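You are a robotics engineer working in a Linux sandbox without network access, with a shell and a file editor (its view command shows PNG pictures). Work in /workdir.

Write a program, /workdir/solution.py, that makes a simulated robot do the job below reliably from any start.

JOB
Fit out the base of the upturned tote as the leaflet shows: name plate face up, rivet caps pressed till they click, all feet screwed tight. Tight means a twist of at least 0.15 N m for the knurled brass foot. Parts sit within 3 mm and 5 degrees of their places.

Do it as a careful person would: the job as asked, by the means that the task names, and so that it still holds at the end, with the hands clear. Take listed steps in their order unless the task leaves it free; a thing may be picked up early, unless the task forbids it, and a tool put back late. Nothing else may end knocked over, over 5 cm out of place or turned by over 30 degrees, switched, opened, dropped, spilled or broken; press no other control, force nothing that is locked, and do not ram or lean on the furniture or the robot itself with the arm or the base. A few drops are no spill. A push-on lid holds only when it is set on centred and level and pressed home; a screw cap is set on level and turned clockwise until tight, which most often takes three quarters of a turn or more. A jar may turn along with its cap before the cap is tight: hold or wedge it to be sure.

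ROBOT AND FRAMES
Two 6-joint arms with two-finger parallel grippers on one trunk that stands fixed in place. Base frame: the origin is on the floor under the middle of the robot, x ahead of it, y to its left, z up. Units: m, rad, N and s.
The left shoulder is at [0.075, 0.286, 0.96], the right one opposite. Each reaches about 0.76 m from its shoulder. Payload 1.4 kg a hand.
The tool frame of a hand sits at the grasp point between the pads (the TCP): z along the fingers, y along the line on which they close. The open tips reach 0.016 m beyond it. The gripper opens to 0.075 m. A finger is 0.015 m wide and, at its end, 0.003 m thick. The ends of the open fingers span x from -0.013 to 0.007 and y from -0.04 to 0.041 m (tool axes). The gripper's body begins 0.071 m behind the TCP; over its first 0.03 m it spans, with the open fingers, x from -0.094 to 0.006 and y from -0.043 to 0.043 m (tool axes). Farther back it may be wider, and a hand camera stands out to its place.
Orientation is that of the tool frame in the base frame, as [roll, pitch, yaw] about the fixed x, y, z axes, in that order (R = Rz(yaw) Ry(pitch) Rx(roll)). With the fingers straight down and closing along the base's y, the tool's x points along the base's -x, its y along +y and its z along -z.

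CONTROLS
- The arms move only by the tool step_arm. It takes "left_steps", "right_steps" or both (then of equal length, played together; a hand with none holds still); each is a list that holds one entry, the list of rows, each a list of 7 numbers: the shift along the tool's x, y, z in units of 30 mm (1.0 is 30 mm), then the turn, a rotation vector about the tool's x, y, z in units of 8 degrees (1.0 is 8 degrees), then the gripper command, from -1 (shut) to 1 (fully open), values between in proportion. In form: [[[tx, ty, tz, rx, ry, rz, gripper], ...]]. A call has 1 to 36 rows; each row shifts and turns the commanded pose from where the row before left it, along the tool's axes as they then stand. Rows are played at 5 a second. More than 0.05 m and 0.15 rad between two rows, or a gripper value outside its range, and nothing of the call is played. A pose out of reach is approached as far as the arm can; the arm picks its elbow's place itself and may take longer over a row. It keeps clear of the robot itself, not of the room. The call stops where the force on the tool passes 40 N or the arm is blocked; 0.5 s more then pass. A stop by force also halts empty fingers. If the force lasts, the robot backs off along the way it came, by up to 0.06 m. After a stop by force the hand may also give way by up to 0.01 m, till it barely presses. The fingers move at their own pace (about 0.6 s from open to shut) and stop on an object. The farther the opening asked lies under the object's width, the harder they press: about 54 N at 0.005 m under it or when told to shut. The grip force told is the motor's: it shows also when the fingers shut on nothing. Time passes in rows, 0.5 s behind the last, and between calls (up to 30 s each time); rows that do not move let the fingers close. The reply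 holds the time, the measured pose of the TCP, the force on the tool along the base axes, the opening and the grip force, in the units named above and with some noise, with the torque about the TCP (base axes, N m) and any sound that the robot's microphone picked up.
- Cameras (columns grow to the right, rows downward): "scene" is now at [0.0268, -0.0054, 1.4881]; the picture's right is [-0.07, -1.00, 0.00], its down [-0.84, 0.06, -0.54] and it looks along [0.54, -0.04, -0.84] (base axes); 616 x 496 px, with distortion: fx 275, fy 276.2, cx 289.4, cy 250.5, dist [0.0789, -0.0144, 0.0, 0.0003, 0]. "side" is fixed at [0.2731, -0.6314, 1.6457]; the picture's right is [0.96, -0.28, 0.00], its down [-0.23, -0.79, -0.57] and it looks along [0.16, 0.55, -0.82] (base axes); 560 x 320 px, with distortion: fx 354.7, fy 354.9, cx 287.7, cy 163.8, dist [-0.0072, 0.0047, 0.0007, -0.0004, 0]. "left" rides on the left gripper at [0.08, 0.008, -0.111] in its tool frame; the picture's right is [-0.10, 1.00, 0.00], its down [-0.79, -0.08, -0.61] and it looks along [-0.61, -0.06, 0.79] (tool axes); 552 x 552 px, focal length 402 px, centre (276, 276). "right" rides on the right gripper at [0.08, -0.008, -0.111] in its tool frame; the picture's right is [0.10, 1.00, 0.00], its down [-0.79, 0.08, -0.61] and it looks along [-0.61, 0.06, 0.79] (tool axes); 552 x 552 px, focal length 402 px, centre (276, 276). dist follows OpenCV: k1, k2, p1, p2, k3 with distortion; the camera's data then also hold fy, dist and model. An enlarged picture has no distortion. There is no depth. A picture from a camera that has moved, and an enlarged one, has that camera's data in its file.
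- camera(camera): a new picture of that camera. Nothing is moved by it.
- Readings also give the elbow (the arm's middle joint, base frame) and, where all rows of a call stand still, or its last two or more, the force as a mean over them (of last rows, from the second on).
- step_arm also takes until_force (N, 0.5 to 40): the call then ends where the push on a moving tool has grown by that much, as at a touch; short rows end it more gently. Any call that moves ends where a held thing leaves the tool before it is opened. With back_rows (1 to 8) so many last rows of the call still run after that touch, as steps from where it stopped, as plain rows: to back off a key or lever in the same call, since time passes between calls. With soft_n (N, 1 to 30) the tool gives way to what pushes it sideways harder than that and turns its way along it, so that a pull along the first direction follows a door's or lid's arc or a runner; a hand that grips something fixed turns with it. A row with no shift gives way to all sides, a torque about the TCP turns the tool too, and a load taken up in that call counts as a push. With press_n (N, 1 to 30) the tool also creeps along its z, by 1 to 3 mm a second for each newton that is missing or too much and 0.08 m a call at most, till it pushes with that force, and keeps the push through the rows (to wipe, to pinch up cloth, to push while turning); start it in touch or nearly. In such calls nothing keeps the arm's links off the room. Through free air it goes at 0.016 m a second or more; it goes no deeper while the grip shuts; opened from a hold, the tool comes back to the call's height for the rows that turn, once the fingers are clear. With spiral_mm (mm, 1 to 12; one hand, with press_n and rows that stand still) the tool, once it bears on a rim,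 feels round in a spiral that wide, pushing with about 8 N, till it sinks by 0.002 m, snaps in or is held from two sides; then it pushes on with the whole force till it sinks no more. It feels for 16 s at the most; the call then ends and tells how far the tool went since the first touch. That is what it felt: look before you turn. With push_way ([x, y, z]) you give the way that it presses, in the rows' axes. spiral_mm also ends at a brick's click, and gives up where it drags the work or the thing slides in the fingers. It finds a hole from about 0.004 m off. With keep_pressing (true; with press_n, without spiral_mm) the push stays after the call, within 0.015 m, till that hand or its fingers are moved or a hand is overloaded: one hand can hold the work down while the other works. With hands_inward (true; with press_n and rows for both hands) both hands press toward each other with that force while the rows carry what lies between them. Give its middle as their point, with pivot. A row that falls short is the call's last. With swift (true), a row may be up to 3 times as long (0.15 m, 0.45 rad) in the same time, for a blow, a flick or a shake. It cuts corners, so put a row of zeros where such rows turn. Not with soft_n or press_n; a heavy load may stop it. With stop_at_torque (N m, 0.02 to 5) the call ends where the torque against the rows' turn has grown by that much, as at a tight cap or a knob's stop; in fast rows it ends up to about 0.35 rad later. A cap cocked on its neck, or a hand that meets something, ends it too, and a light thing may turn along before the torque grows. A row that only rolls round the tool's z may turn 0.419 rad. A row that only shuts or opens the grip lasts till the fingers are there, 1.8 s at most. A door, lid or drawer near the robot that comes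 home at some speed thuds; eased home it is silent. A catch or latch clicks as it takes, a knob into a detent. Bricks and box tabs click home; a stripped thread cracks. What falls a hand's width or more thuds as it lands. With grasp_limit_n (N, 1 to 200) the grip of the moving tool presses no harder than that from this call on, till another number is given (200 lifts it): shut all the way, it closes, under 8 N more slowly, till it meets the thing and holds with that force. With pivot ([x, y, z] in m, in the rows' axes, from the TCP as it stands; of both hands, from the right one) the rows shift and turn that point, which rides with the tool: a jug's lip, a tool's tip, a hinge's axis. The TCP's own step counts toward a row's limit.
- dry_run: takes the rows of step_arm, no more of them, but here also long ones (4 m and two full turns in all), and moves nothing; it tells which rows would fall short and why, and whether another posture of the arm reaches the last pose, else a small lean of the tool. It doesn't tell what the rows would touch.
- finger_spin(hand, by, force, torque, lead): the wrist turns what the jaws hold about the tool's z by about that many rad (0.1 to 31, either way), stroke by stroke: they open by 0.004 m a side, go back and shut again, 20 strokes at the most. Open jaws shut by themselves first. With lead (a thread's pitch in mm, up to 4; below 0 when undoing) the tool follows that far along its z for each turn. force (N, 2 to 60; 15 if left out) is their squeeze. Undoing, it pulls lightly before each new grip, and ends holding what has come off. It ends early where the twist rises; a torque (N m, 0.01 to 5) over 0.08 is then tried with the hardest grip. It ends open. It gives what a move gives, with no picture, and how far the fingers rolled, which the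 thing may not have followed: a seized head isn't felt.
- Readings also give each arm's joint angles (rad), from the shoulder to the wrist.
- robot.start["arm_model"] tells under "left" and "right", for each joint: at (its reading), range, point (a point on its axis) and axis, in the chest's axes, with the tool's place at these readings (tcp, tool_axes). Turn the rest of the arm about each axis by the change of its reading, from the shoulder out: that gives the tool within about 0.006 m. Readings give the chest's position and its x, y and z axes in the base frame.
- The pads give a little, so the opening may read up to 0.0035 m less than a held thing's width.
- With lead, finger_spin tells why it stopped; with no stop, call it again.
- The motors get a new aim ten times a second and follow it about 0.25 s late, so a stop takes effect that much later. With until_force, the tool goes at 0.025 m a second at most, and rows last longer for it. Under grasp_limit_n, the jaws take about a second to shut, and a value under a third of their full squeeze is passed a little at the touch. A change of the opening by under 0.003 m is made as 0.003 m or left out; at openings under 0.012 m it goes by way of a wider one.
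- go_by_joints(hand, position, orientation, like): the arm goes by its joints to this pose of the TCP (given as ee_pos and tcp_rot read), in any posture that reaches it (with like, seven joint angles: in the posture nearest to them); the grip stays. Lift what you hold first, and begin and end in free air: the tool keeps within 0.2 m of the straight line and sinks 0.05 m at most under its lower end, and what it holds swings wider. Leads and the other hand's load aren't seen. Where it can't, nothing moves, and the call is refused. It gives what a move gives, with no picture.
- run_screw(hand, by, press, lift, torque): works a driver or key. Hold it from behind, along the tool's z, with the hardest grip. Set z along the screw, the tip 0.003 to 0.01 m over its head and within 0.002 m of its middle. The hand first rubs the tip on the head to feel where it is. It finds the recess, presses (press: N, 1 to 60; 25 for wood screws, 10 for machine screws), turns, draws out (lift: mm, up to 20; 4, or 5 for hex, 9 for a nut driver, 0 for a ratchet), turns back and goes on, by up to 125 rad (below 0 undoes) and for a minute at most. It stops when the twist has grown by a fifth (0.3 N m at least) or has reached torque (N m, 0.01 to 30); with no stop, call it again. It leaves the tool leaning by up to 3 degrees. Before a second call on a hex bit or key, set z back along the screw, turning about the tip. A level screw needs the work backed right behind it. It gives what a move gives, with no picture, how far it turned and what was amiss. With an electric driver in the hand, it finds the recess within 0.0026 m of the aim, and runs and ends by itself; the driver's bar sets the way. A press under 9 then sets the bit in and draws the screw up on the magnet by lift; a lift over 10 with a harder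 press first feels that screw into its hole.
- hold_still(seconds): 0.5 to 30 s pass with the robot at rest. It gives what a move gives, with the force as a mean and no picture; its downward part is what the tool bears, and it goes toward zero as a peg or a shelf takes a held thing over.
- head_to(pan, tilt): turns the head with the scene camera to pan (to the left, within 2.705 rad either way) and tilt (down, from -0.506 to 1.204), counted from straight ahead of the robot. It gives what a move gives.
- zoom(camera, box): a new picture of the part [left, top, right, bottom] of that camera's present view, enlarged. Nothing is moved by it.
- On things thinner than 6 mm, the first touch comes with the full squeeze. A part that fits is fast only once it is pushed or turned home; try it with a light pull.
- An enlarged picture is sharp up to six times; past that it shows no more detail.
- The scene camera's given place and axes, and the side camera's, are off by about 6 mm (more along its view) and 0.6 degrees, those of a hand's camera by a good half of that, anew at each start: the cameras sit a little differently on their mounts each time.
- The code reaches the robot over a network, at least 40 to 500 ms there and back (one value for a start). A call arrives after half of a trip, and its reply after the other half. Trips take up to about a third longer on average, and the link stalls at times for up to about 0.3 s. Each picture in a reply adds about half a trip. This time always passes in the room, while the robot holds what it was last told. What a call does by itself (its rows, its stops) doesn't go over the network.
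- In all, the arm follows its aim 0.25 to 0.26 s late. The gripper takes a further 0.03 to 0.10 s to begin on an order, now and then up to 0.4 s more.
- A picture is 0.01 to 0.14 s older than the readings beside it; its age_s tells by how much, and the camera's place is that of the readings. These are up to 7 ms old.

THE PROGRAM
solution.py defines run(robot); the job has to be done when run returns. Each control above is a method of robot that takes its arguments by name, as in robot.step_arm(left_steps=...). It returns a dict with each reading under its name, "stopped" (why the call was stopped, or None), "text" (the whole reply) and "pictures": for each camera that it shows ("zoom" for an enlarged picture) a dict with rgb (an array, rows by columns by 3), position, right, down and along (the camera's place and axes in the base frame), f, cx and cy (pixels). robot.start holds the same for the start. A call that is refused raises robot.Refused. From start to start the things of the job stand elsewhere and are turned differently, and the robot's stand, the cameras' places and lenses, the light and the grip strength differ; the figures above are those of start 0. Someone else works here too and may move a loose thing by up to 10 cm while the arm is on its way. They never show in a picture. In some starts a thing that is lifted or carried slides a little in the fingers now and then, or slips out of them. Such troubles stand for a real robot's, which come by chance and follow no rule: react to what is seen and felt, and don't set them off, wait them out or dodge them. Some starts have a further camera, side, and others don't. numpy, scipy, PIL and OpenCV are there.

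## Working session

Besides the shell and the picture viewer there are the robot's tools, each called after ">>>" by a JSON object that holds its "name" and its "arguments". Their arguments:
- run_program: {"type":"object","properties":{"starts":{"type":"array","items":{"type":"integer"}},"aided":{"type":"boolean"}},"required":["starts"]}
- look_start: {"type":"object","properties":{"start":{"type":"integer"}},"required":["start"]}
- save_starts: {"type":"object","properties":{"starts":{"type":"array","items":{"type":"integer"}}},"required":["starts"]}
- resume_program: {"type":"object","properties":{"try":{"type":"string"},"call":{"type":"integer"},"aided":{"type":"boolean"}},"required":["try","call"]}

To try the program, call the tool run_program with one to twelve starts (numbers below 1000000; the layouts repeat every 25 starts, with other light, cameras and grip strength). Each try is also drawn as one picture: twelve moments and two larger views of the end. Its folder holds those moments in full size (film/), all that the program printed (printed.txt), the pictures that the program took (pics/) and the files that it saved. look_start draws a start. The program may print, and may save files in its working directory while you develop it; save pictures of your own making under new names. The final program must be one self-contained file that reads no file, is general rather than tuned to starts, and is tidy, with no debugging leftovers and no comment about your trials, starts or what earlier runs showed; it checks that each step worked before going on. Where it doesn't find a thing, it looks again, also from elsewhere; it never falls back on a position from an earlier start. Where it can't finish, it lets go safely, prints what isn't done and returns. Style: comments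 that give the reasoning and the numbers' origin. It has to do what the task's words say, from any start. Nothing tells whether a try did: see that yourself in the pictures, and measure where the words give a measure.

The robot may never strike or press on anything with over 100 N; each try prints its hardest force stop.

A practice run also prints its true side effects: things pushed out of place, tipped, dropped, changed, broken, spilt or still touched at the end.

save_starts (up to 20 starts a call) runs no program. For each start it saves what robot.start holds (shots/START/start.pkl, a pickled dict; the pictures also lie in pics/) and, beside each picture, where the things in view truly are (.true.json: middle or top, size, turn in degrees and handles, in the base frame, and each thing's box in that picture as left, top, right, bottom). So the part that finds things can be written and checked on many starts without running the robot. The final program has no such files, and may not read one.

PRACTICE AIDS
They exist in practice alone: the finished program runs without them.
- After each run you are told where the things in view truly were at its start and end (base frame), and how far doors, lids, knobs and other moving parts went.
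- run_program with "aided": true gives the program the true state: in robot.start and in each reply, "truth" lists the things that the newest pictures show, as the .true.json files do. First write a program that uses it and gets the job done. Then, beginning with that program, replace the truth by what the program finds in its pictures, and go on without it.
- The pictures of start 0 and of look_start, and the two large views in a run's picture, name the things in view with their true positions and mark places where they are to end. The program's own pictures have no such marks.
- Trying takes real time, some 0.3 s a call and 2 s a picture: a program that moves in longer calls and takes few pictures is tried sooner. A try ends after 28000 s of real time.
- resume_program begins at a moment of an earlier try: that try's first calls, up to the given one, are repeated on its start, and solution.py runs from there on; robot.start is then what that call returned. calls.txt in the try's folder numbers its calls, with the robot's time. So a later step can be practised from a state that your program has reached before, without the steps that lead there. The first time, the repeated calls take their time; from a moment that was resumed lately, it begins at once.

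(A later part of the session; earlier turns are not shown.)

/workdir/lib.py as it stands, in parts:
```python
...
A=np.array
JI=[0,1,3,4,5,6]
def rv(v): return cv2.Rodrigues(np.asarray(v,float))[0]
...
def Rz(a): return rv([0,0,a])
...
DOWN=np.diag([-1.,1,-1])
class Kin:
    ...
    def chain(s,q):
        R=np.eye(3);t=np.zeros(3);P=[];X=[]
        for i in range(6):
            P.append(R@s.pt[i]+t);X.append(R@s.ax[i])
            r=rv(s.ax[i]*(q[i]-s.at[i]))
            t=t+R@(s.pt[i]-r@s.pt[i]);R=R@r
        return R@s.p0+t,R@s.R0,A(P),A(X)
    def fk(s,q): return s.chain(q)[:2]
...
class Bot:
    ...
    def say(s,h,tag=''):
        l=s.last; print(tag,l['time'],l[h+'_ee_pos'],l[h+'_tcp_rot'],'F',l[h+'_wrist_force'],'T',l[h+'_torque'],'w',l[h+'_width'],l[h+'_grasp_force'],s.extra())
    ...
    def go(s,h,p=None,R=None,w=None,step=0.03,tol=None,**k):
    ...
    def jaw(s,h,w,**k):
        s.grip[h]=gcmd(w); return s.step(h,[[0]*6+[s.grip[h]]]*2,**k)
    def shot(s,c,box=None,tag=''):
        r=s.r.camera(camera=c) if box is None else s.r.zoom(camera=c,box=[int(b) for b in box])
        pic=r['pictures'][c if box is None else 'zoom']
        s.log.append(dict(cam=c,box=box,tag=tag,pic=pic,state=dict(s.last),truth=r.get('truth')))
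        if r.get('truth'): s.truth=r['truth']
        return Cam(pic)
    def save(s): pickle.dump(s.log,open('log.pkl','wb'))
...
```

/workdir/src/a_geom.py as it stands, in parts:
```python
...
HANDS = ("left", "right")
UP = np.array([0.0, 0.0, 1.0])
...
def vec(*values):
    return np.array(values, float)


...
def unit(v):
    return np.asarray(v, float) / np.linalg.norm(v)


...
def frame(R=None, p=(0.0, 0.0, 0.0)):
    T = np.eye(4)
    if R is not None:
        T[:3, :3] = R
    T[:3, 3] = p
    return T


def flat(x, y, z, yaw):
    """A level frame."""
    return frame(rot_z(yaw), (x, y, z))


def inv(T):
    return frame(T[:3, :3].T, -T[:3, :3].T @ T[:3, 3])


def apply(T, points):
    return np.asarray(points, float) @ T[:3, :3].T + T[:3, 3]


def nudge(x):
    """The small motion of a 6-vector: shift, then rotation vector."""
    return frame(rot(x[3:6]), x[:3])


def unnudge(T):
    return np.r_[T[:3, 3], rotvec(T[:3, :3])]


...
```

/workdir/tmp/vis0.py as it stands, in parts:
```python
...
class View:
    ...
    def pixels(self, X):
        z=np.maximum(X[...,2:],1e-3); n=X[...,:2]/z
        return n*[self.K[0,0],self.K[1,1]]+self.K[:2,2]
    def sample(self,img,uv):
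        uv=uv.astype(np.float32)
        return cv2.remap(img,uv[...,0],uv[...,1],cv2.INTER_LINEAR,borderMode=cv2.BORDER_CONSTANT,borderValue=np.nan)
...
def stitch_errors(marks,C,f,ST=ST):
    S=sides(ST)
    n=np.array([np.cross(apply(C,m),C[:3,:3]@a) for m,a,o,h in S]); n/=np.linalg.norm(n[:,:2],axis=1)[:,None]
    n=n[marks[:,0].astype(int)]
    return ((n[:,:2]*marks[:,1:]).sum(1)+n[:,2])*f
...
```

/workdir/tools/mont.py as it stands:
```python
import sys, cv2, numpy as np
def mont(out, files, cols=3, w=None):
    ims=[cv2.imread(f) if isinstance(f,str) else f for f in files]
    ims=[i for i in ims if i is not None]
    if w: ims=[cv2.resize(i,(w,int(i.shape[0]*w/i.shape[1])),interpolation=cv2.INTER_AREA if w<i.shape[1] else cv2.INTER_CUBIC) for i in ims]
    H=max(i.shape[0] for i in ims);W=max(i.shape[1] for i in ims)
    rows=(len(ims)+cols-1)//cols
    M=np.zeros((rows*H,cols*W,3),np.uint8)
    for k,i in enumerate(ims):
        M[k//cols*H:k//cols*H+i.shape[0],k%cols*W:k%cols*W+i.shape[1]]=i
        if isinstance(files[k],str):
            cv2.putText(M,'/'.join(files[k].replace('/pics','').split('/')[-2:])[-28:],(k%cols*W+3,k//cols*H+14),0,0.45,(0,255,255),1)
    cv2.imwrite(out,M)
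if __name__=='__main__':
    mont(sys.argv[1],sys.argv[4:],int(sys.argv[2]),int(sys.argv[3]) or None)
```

View /workdir/tmp/a.png

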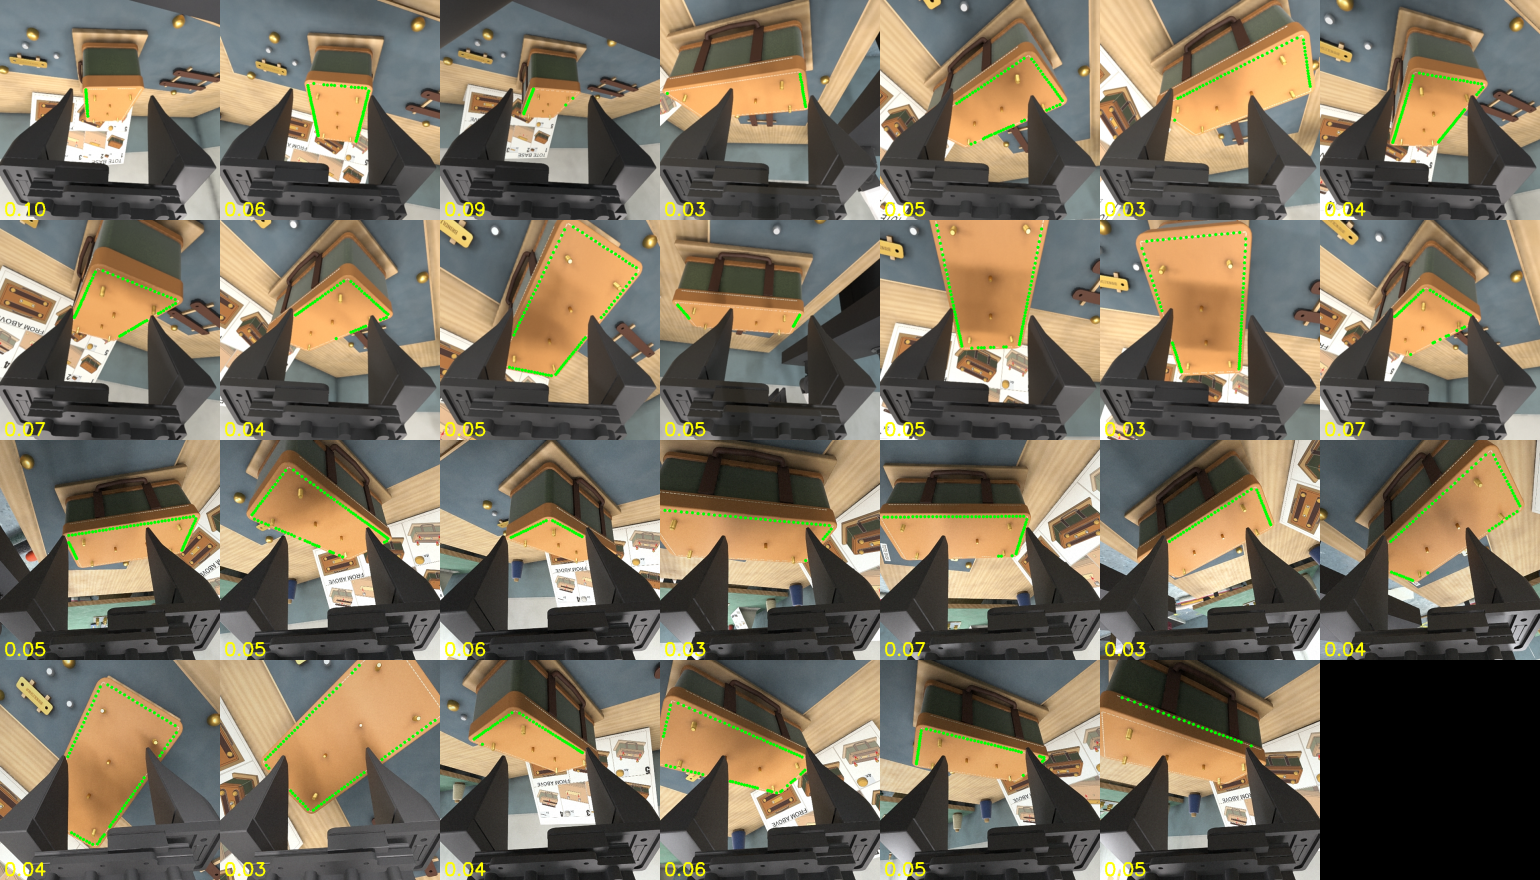

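```bash
cd /workdir; cat > tmp/cal.py <<'E'
import sys; sys.path.insert(0,'/workdir/tmp'); sys.path.insert(0,'/workdir')
from vis0 import *
from lib import Kin,JI
def grav(k,q):
    p,R,P,X=k.chain(q)
    ms=[(1.2,(P[1]+P[2])/2,1),(1.0,(P[2]+P[3])/2,2),(0.4,(P[3]+P[4])/2,3),(0.4,P[5],4),(0.7,p+R@vec(-0.04,0,-0.1),5)]
    return np.array([sum(m*9.81*np.cross(c-P[i],-UP)@X[i] for m,c,j in ms if j>=i) for i in range(6)])
for run in ['10','6','7']:
  st=pickle.load(open(f'shots/{run}/start.pkl','rb'))
  Rs=pickle.load(open(f'tmp/006_start{run}.pkl','rb'))
  for h in HANDS:
    k=Kin(st,h); D=[]; prev=None
    for r in Rs:
        if r['cam']!=h: continue
        q=np.array(r['state'][h+'_joint angles'])[JI]
        dirn=np.sign(q-prev) if prev is not None else np.zeros(6); prev=q
        m=r['marks']
        if len(set(m[:,0]))<2 or len(m)<20: continue
        x=np.zeros(6); e0=stitch_errors(m,r['C'],r['f'])
        J=np.array([(stitch_errors(m,nudge(d*1e-6)@r['C'],r['f'])-e0)/1e-6 for d in np.eye(6)]).T/0.15
        Tq=frame(*k.fk(q)[::-1]); M=inv(Tq)@r['T']
        D.append(dict(q=q,g=grav(k,q),C=r['C'],J=J,M=M,dirn=dirn,tag=r['tag'],tote=r['tote'],m=m,e0=e0))
    for mode in ['off','off+g','off+g+back','off+g+back+dir','all+ecc']:
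        def cam(z,d):
            dq=z[:6].copy()
            if 'g' in mode[3:] or 'all' in mode: dq+=z[15:21]*d['g']
            if 'back' in mode or 'all' in mode: dq+=z[21:27]*np.tanh(d['g']/0.05)
            if 'dir' in mode or 'all' in mode: dq+=z[27:33]*d['dirn']
            if 'ecc' in mode: dq+=z[33:39]*np.sin(d['q'])+z[39:45]*np.cos(d['q'])
            return frame(*k.fk(d['q']+dq)[::-1])@d['M']@nudge(z[6:12])
        def errs(z):
            T=D[0]['tote']@flat(z[12],z[13],0,z[14]); return [unnudge(inv(cam(z,d))@T@inv(d['C'])) for d in D]
        for d in D:
            H=d['J'].T@d['J']+np.eye(6); cov=np.linalg.inv(H)+np.diag([0.0005]*3+[0.002]*3)**2
            d['W']=np.linalg.cholesky(np.linalg.inv(cov)).T
        pr=np.r_[[0.05]*6,[0.004]*3,[0.007]*3,0.001,0.001,0.005,[0.02]*6,[0.01]*6,[0.01]*6,[0.02]*12]
        f=lambda z:np.r_[np.concatenate([d['W']@e for d,e in zip(D,errs(z))]),z/pr]
        r=least_squares(f,np.zeros(45),x_scale=pr,loss='soft_l1',max_nfev=15); z=r.x
        good=[i for i,d in enumerate(D) if len(set(d['m'][:,0]))>=3]
        E=np.array(errs(z))[good]; Et=E[:,:3]+np.cross(E[:,3:],[0,0,0.137])
        print(run,h,mode,len(D),'cost %.0f'%r.cost,'tcp mm',(np.sqrt(np.median(Et**2,0))*1483).round(2),'deg',np.degrees(np.sqrt(np.median(E[:,3:]**2,0))*1.483).round(2))
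        if mode in('off+g+back+dir',): print('   off',np.degrees(z[:6]).round(2),'cam',(z[6:9]*1000).round(1),np.degrees(z[9:12]).round(2),'tote',(z[12:15]*1000).round(1),'\n   g',np.degrees(z[15:21]).round(2),'back',np.degrees(z[21:27]).round(2),'dir',np.degrees(z[27:33]).round(2))
E
time OMP_NUM_THREADS=1 python3 tmp/cal.py
```

```text
10 left off 43 cost 100 tcp mm [0.94 0.72 0.73] deg [0.11 0.1  0.14]
10 left off+g 43 cost 87 tcp mm [0.78 0.69 0.65] deg [0.06 0.13 0.14]
10 left off+g+back 43 cost 87 tcp mm [0.78 0.7  0.66] deg [0.06 0.12 0.13]
10 left off+g+back+dir 43 cost 53 tcp mm [0.51 0.4  0.39] deg [0.07 0.06 0.07]
   off [ 0.37 -0.38  0.83 -1.3   1.15  1.84] cam [  3.1   1.1 -14.7] [-0.24 -0.07 -0.2 ] tote [ 0.9  6.2 -4.6] 
   g [-0.    0.03 -0.14  0.48  0.48  0.02] back [ 0.   -0.01  0.03 -0.01  0.05  0.08] dir [-0.14 -0.02 -0.01  0.01 -0.04 -0.04]
10 left all+ecc 43 cost 44 tcp mm [0.45 0.38 0.27] deg [0.07 0.1  0.06]
10 right off 44 cost 94 tcp mm [0.68 0.58 0.37] deg [0.12 0.07 0.12]
10 right off+g 44 cost 75 tcp mm [0.51 0.58 0.3 ] deg [0.1  0.11 0.11]
10 right off+g+back 44 cost 69 tcp mm [0.45 0.62 0.33] deg [0.1  0.09 0.11]
10 right off+g+back+dir 44 cost 42 tcp mm [0.56 0.37 0.38] deg [0.08 0.06 0.05]
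   off [ 0.67 -0.53 -1.97  0.13  1.97  1.52] cam [-3.8 -1.6  3.2] [-0.18 -0.2  -0.04] tote [ 0.7 -0.9  1. ] 
   g [ 0.    0.06  0.37  0.24 -0.05  0.04] back [ 0.    0.24 -0.07  0.09  0.05  0.22] dir [-0.11 -0.    0.05  0.01 -0.04 -0.02]
10 right all+ecc 44 cost 32 tcp mm [0.33 0.29 0.25] deg [0.09 0.09 0.06]
6 left off 34 cost 77 tcp mm [0.46 0.7  0.67] deg [0.09 0.11 0.13]
6 left off+g 34 cost 105 tcp mm [0.96 0.85 0.87] deg [0.12 0.16 0.14]
6 left off+g+back 34 cost 104 tcp mm [1.06 0.91 0.84] deg [0.12 0.15 0.15]
6 left off+g+back+dir 34 cost 179 tcp mm [1.61 0.88 1.09] deg [0.22 0.22 0.15]
   off [-1.23  3.74 -2.28  5.4  -0.01 -2.37] cam [ 2.3 -1.3  2.2] [-0.28 -0.16 -0.13] tote [-0.4 -1.5  8.4] 
   g [ 0.   -0.12 -0.17  0.43 -0.3  -0.01] back [ 0.    0.15 -0.09  0.21  0.09 -0.03] dir [-0.13 -0.03 -0.   -0.02 -0.05 -0.02]
6 left all+ecc 34 cost 49 tcp mm [0.28 0.31 0.42] deg [0.1  0.06 0.06]
6 right off 41 cost 73 tcp mm [0.55 0.65 0.71] deg [0.08 0.12 0.13]
6 right off+g 41 cost 63 tcp mm [0.52 0.57 0.45] deg [0.07 0.13 0.11]
6 right off+g+back 41 cost 61 tcp mm [0.53 0.54 0.45] deg [0.06 0.12 0.11]
6 right off+g+back+dir 41 cost 32 tcp mm [0.34 0.32 0.35] deg [0.06 0.07 0.08]
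   off [ 0.47 -0.13 -1.84 -0.16  1.71 -1.49] cam [ 1.7 -1.8 -0.2] [-0.01  0.13  0.03] tote [ 1.2 -1.   1.8] 
   g [ 0.    0.05  0.38  0.09 -0.65 -0.03] back [ 0.   -0.01 -0.06  0.63  0.1  -0.17] dir [-0.12 -0.    0.03  0.03 -0.04 -0.02]
6 right all+ecc 41 cost 29 tcp mm [0.18 0.25 0.3 ] deg [0.06 0.07 0.07]
7 left off 39 cost 209 tcp mm [0.69 1.22 0.9 ] deg [0.1  0.15 0.12]
7 left off+g 39 cost 206 tcp mm [0.72 1.22 0.89] deg [0.11 0.19 0.12]
7 left off+g+back 39 cost 205 tcp mm [0.68 1.22 0.91] deg [0.11 0.18 0.12]
7 left off+g+back+dir 39 cost 184 tcp mm [0.37 0.79 0.88] deg [0.11 0.14 0.09]
   off [ 0.06 -0.05  2.43  0.01  1.06 -2.55] cam [ 2.4  0.7 -6.3] [-0.09  0.6   0.25] tote [ 0.6 -3.5 -1.6] 
   g [-0.    0.01 -0.37  0.48 -0.04  0.05] back [-0.   -0.    0.07  0.    0.09  0.25] dir [-0.1  -0.04 -0.02 -0.03 -0.02 -0.01]
7 left all+ecc 39 cost 173 tcp mm [0.36 0.73 0.83] deg [0.1  0.16 0.07]
7 right off 42 cost 88 tcp mm [0.59 0.58 0.5 ] deg [0.06 0.19 0.12]
7 right off+g 42 cost 72 tcp mm [0.76 0.48 0.43] deg [0.04 0.17 0.14]
7 right off+g+back 42 cost 108 tcp mm [0.92 1.33 0.32] deg [0.09 0.23 0.13]
7 right off+g+back+dir 42 cost 73 tcp mm [0.6  0.82 0.46] deg [0.08 0.16 0.09]
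   off [-0.83 -0.46 -1.02  0.83 -0.2   3.78] cam [ -1.3  -1.  -11. ] [-0.24 -0.22 -0.03] tote [ 0.3 -0.3 -4.3] 
   g [0.   0.04 0.22 0.41 0.1  0.  ] back [ 0.    0.21 -0.04  0.13  0.07  0.  ] dir [-0.11 -0.01  0.02  0.01 -0.01  0.01]
7 right all+ecc 42 cost 39 tcp mm [0.31 0.46 0.34] deg [0.05 0.14 0.06]
real	1m51.157s
user	1m49.130s
sys	0m0.172s
```

```bash
cd /workdir; python3 - <<'E'
import sys; sys.path.insert(0,'/workdir/tmp'); sys.path.insert(0,'/workdir')
from vis0 import *
for s in range(0,12,3):
    d=pickle.load(open(f'shots/{s}/start.pkl','rb'))
    for h in HANDS:
        T=frame(Rotation.from_euler('xyz',d[h+'_tcp_rot']).as_matrix(),d[h+'_ee_pos']); M=inv(T)@View(d['pictures'][h]).T
        print(s,h,M[:3,3],M[:3,2],M[:3,0],list(d['pictures'][h]))
E
cat > solution.py <<'E'
import sys; sys.path.insert(0,'/workdir')
from lib import *
def run(robot):
    b=Bot(robot); D=np.radians
    t=[t for t in b.truth if 'bag' in t['name']][0]; T=A(t['centre']); T[2]=0.875; RT=Rz(D(t['yaw']))
    park={'left':A([0.2,0.33,1.0]),'right':A([0.2,-0.42,1.0])}
    for h in park: b.go(h,park[h],DOWN)
    for h in ('left','right'):
        p=T+[-0.04,0,0.05]
        b.go(h,p+[0,0,0.02],DOWN); b.go(h,p,DOWN); b.shot(h,tag='tote')
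        for w in (0.075,0.05,0.025,0.012,0.0):
            b.jaw(h,w); b.jaw(h,w); b.shot(h,tag='jaw')
        b.shot(h,[226,200,326,300],tag='jawz')
        b.jaw(h,0.075); b.go(h,p+[0,0,0.05]); b.go(h,park[h],DOWN)
    b.go('right',A([0.3,-0.17,0.96]),DOWN)
    b.go('left',A([0.3,0.16,1.05]),rv([D(-52),0,0])@Rz(D(-90))@DOWN); b.say('left')
    for yaw in (0,90,-70):
        b.go('right',A([0.3,-0.17,0.96]),Rz(D(yaw))@DOWN); b.shot('left',tag='hand')
    b.save()
E
```

```text
0 left [ 0.0808  0.0085 -0.1098] [-0.6098 -0.0623  0.7901] [-0.1007  0.9949  0.0007] ['position', 'right', 'down', 'along', 'f', 'cx', 'cy', 'age_s', 'rgb']
0 right [ 0.0792 -0.0079 -0.1117] [-0.611   0.0571  0.7895] [0.0943 0.9955 0.0009] ['position', 'right', 'down', 'along', 'f', 'cx', 'cy', 'age_s', 'rgb']
3 left [ 0.0794  0.0072 -0.108 ] [-0.6089 -0.0591  0.7911] [-0.0973  0.9953 -0.0006] ['position', 'right', 'down', 'along', 'f', 'cx', 'cy', 'age_s', 'rgb']
3 right [ 0.0806 -0.0068 -0.112 ] [-0.6091  0.0598  0.7908] [ 0.0963  0.9954 -0.0011] ['position', 'right', 'down', 'along', 'f', 'cx', 'cy', 'age_s', 'rgb']
6 left [ 0.0811  0.0072 -0.1103] [-0.6094 -0.0586  0.7907] [-0.0958  0.9954  0.    ] ['position', 'right', 'down', 'along', 'f', 'cx', 'cy', 'age_s', 'rgb']
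6 right [ 0.0803 -0.0069 -0.1113] [-0.6097  0.0595  0.7904] [0.0988 0.9951 0.0013] ['position', 'right', 'down', 'along', 'f', 'cx', 'cy', 'age_s', 'rgb']
9 left [ 0.0798  0.0076 -0.1098] [-0.6098 -0.0597  0.7903] [-0.099   0.9951 -0.0013] ['position', 'right', 'down', 'along', 'f', 'cx', 'cy', 'age_s', 'rgb']
9 right [ 0.0811 -0.0088 -0.1121] [-0.6091  0.059   0.7909] [ 0.0955  0.9954 -0.0007] ['position', 'right', 'down', 'along', 'f', 'cx', 'cy', 'age_s', 'rgb']
```

>>> {"name": "run_program", "arguments": {"starts": [10,7,6], "aided": true}}

```text
start 10: the program ran to its end; ended at 65 s after 54 calls; force stops 0; side effects: none; picture: runs/007_start10/film.png
truly, at the start (base frame, m): upturned tote bag middle [0.395, -0.07, 0.818], turned -90.0 degrees; leather runner middle [0.387, 0.205, 0.759], turned -90.0 degrees; leather runner middle [0.453, 0.205, 0.759], turned -90.0 degrees; brass name plate middle [0.45, -0.295, 0.758], turned -90.0 degrees; rivet cap middle [0.203, -0.222, 0.745], turned 79.0 degrees; rivet cap middle [0.467, -0.387, 0.754], turned 170.0 degrees; knurled brass foot middle [0.52, 0.035, 0.757], turned 148.0 degrees; knurled brass foot middle [0.34, 0.283, 0.757], turned 45.0 degrees; knurled brass foot middle [0.544, -0.09, 0.748], turned -11.0 degrees; knurled brass foot middle [0.266, -0.193, 0.757], turned 160.0 degrees; tote job board middle [0.375, -0.05, 0.748], turned -90.0 degrees; tote leaflet middle [0.696, -0.063, 0.873], turned -93.0 degrees
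truly, at the end (base frame, m): upturned tote bag middle [0.395, -0.07, 0.818], turned -90.0 degrees; leather runner middle [0.387, 0.205, 0.759], turned -90.0 degrees; leather runner middle [0.453, 0.205, 0.759], turned -90.0 degrees; brass name plate middle [0.45, -0.295, 0.758], turned -90.0 degrees; rivet cap middle [0.203, -0.222, 0.745], turned 79.0 degrees; rivet cap middle [0.467, -0.387, 0.754], turned 170.0 degrees; knurled brass foot middle [0.52, 0.035, 0.757], turned 148.0 degrees; knurled brass foot middle [0.34, 0.283, 0.757], turned 45.0 degrees; knurled brass foot middle [0.544, -0.09, 0.748], turned -11.0 degrees; knurled brass foot middle [0.266, -0.193, 0.757], turned 160.0 degrees; tote job board middle [0.375, -0.05, 0.748], turned -90.0 degrees; tote leaflet middle [0.696, -0.063, 0.873], turned -93.0 degrees
 55.4 [0.2968, 0.1612, 1.049] [-3.127, 0.911, 1.595] F [1.0, 0.4, 0.3] T [0.11, 0.11, 0.07] w 0.075 0.1 []

start 7: the program ran to its end; ended at 67 s after 54 calls; force stops 0; side effects: none; picture: runs/007_start7/film.png
truly, at the start (base frame, m): upturned tote bag middle [0.431, -0.071, 0.818], turned -169.0 degrees; leather runner middle [0.406, 0.237, 0.759], turned -94.0 degrees; leather runner middle [0.472, 0.233, 0.759], turned -94.0 degrees; brass name plate middle [0.434, -0.266, 0.758], turned -94.0 degrees; rivet cap middle [0.4, -0.202, 0.754], turned -107.0 degrees; rivet cap middle [0.378, -0.265, 0.754], turned 1.0 degrees; knurled brass foot middle [0.534, 0.239, 0.757], turned -89.0 degrees; knurled brass foot middle [0.246, 0.026, 0.757], turned -91.0 degrees; knurled brass foot middle [0.485, -0.334, 0.757], turned 18.0 degrees; knurled brass foot middle [0.342, -0.246, 0.757], turned 112.0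 degrees; tote job board middle [0.377, -0.016, 0.748], turned -94.0 degrees
truly, at the end (base frame, m): upturned tote bag middle [0.431, -0.071, 0.818], turned -169.0 degrees; leather runner middle [0.406, 0.237, 0.759], turned -94.0 degrees; leather runner middle [0.472, 0.233, 0.759], turned -94.0 degrees; brass name plate middle [0.434, -0.266, 0.758], turned -94.0 degrees; rivet cap middle [0.4, -0.202, 0.754], turned -107.0 degrees; rivet cap middle [0.378, -0.265, 0.754], turned 1.0 degrees; knurled brass foot middle [0.534, 0.239, 0.757], turned -89.0 degrees; knurled brass foot middle [0.246, 0.026, 0.757], turned -91.0 degrees; knurled brass foot middle [0.485, -0.334, 0.757], turned 18.0 degrees; knurled brass foot middle [0.342, -0.246, 0.757], turned 112.0 degrees; tote job board middle [0.377, -0.016, 0.748], turned -94.0 degrees
 56.7 [0.2969, 0.1618, 1.0518] [3.14, 0.908, 1.573] F [-0.9, -0.4, -0.7] T [0.03, -0.04, 0.03] w 0.0751 0.1 []

start 6: the program ran to its end; ended at 65 s after 54 calls; force stops 0; side effects: none; picture: runs/007_start6/film.png
truly, at the start (base frame, m): upturned tote bag middle [0.422, -0.066, 0.818], turned -95.0 degrees; leather runner middle [0.438, 0.208, 0.759], turned -95.0 degrees; leather runner middle [0.504, 0.203, 0.759], turned -95.0 degrees; brass name plate middle [0.458, -0.295, 0.758], turned -95.0 degrees; rivet cap middle [0.277, -0.255, 0.754], turned 58.0 degrees; rivet cap middle [0.373, -0.359, 0.754], turned 152.0 degrees; knurled brass foot middle [0.3, 0.144, 0.757], turned -100.0 degrees; knurled brass foot middle [0.293, 0.272, 0.757], turned 9.0 degrees; knurled brass foot middle [0.549, -0.019, 0.757], turned 49.0 degrees; knurled brass foot middle [0.288, -0.364, 0.757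], turned -153.0 degrees; tote job board middle [0.404, -0.045, 0.748], turned -95.0 degrees
truly, at the end (base frame, m): upturned tote bag middle [0.422, -0.066, 0.818], turned -95.0 degrees; leather runner middle [0.438, 0.208, 0.759], turned -95.0 degrees; leather runner middle [0.504, 0.203, 0.759], turned -95.0 degrees; brass name plate middle [0.458, -0.295, 0.758], turned -95.0 degrees; rivet cap middle [0.277, -0.255, 0.754], turned 58.0 degrees; rivet cap middle [0.373, -0.359, 0.754], turned 152.0 degrees; knurled brass foot middle [0.3, 0.144, 0.757], turned -100.0 degrees; knurled brass foot middle [0.293, 0.272, 0.757], turned 9.0 degrees; knurled brass foot middle [0.549, -0.019, 0.757], turned 49.0 degrees; knurled brass foot middle [0.288, -0.364, 0.757], turned -153.0 degrees; tote job board middle [0.404, -0.045, 0.748], turned -95.0 degrees
 55.5 [0.2972, 0.1583, 1.0486] [-3.134, 0.898, 1.581] F [-2.7, -1.1, -1.6] T [0.05, -0.04, 0.03] w 0.0751 0.1 []
```

```bash
cd /workdir; python3 - <<'E'
import sys; sys.path.insert(0,'/workdir/tmp'); sys.path.insert(0,'/workdir')
from vis0 import *
import glob
from mont import mont
L=pickle.load(open(sorted(glob.glob('runs/*_start10'))[-1]+'/log.pkl','rb')); out=[]
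for l in L:
    if l['tag']=='hand':
        d=l['state'];v=View(l['pic']); T=frame(Rotation.from_euler('xyz',d['right_tcp_rot']).as_matrix(),d['right_ee_pos']); im=v.rgb[...,::-1].copy()
        out.append(im)
out+=[l['pic']['rgb'][...,::-1] for l in L if l['tag']=='jawz']+[[l['pic']['rgb'][...,::-1] for l in L if l['tag']=='jaw'][-3]]
mont('tmp/a.png',out,3,552)
E
```

```text
(no output)
```

View /workdir/tmp/a.png

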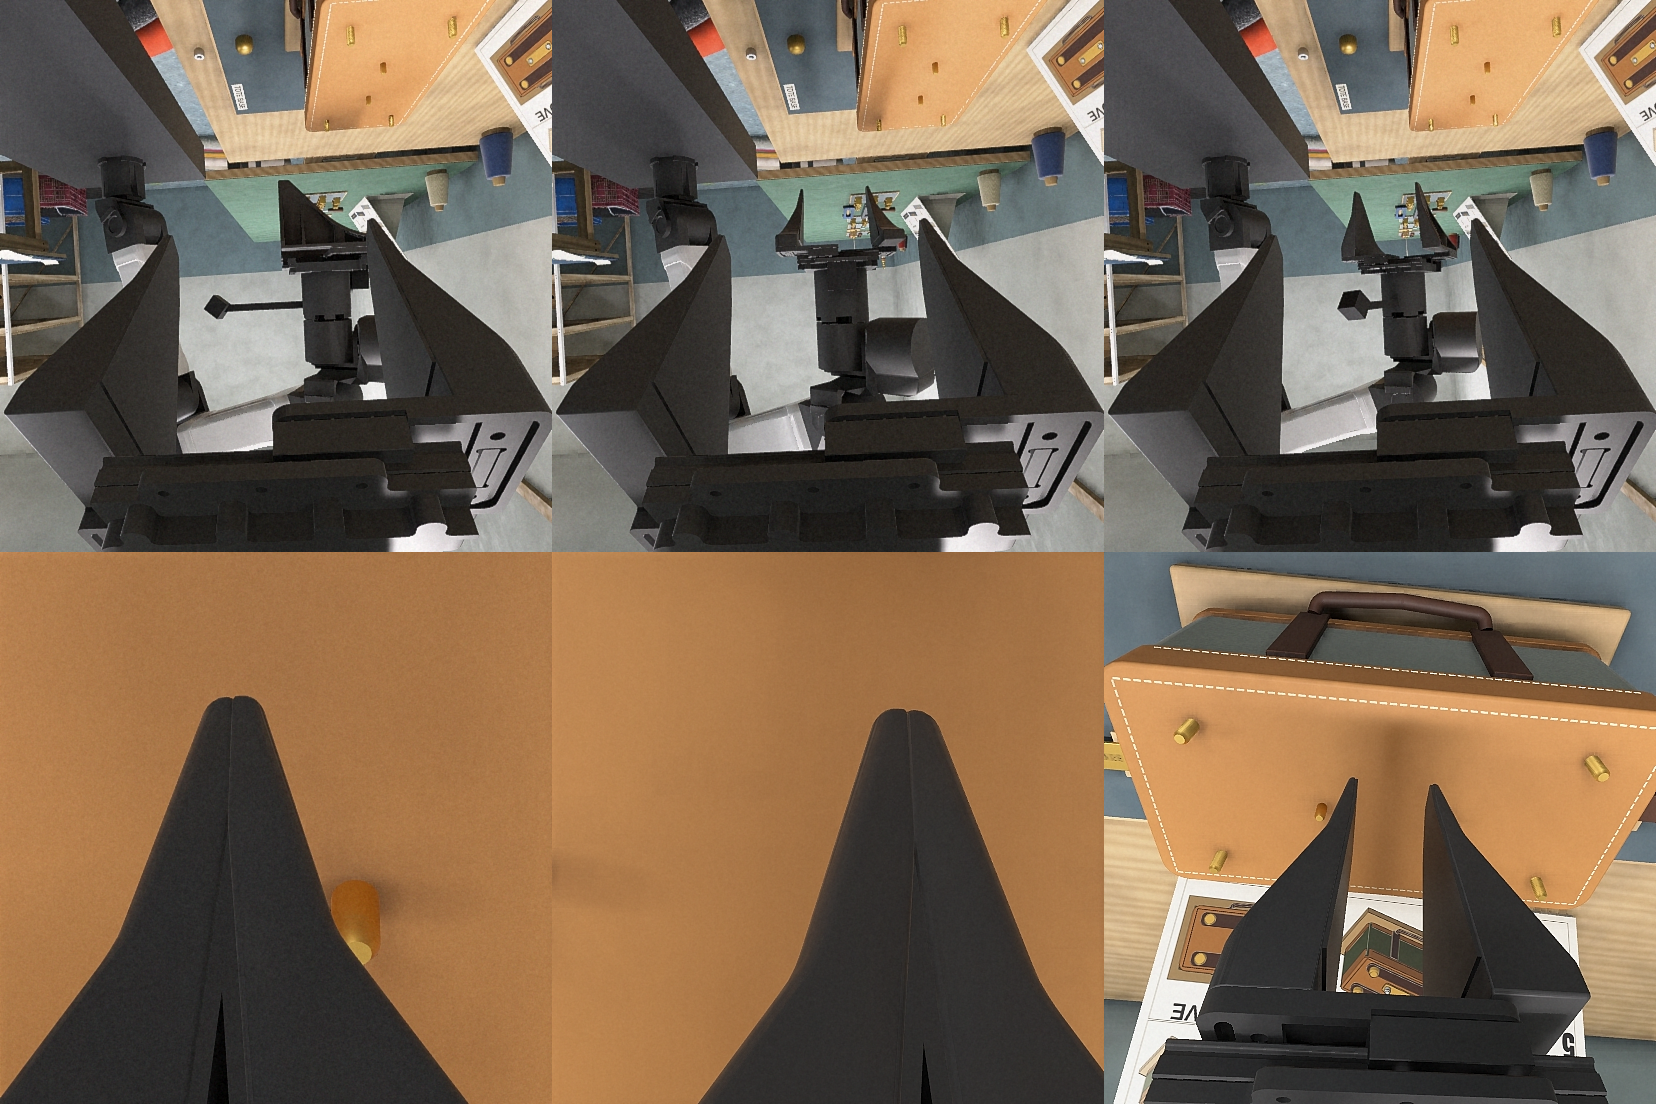

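```bash
cd /workdir; cat > tmp/hand.py <<'E'
import sys; sys.path.insert(0,'/workdir/tmp'); sys.path.insert(0,'/workdir')
from vis0 import *
import glob
from mont import mont
L=pickle.load(open('runs/007_start10/log.pkl','rb')); out=[]
H=[l for l in L if l['tag']=='hand']
for l,ax,off in ((H[0],0,0.04),(H[1],1,-0.03)):
    d=l['state'];v=View(l['pic']); T=frame(Rotation.from_euler('xyz',d['right_tcp_rot']).as_matrix(),d['right_ee_pos'])
    a,z=np.meshgrid(np.arange(-.15,.15,0.0004),np.arange(-.28,.04,0.0004))
    P=np.zeros(a.shape+(3,)); P[...,ax]=a; P[...,2]=z; P[...,1-ax]=off
    im=v.sample(v.rgb,v.pixels(apply(inv(v.T)@T,P)))[...,::-1].copy(); im=(255*(im/255.)**0.5).astype(np.uint8)
    for k in range(-14,15,2):
        x=int((k/100+.15)/.0004); cv2.line(im,(x,0),(x,800),(0,255,0),1); cv2.putText(im,str(k),(x+2,12),0,.4,(0,0,255))
    for k in range(-28,4,2):
        y=int((k/100+.28)/.0004); cv2.line(im,(0,y),(750,y),(0,255,0),1); cv2.putText(im,str(k),(2,y-2),0,.4,(0,0,255))
    out.append(im)
mont('tmp/a.png',out,2)
# fingertip apex against jaw opening
for run in ('10','7','6'):
  L=pickle.load(open(f'runs/007_start{run}/log.pkl','rb'))
  for h in HANDS:
    rows=[];rhs=[]; log=[]
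    for l in L:
        if l['tag']!='jaw' or l['cam']!=h: continue
        d=l['state'];v=View(l['pic']); w=d[h+'_width']
        if w<0.01: continue
        T=frame(Rotation.from_euler('xyz',d[h+'_tcp_rot']).as_matrix(),d[h+'_ee_pos']); M=inv(v.T)@T
        for s in (-1,1):
            u=v.pixels(apply(M,[0.004,s*(w/2+0.0012),0.016])).round().astype(int)
            g=cv2.resize(v.rgb[u[1]-14:u[1]+14,u[0]-14:u[0]+14,0].astype(np.float32),None,fx=8,fy=8,interpolation=cv2.INTER_CUBIC)
            m=g<(np.median(g[:40])+np.percentile(g,3))/2
            ys,xs=np.nonzero(m); top=ys.min(); sel=ys<top+16
            uv=np.array([(xs[sel].mean()+.5)/8-.5+u[0]-14,(top+0)/8-.5+u[1]-14])
            r=M[:3,:3].T@unit(np.r_[(uv-v.K[:2,2])/v.f,1]); c=inv(M)[:3,3]
            Pm=np.eye(3)-np.outer(r,r); rows.append(np.c_[Pm,Pm@[0,s,0]]); rhs.append(Pm@(c-[0,s*w/2,0]))
    A=np.vstack(rows);b=np.concatenate(rhs);x=np.linalg.lstsq(A,b)[0]; print(run,h,(x*1000).round(2),np.abs(A@x-b).max()*1000,(inv(M)[:3,3]*1000).round(1))
E
python3 tmp/hand.py
```

```text
10 left [ 0.17 -2.98 23.95  1.54] 0.2839957394959111 [  77.8    7.7 -107.8]
10 right [ 8.2   2.32 10.22  1.62] 0.430667586680794 [  80.9   -8.9 -111.8]
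7 left [13.48 -1.39  5.7  -0.72] 4.620530633307233 [  81.     7.8 -110. ]
7 right [ 1.37  3.08 20.28  1.59] 0.2132212657757135 [  80.7   -6.8 -111.5]
6 left [ 8.18  0.35 10.46  1.68] 0.14653642845662007 [  81.1    7.8 -110.4]
6 right [ 5.75 -1.32  9.59  1.6 ] 0.255156967018911 [  80.8   -7.  -111.5]
```

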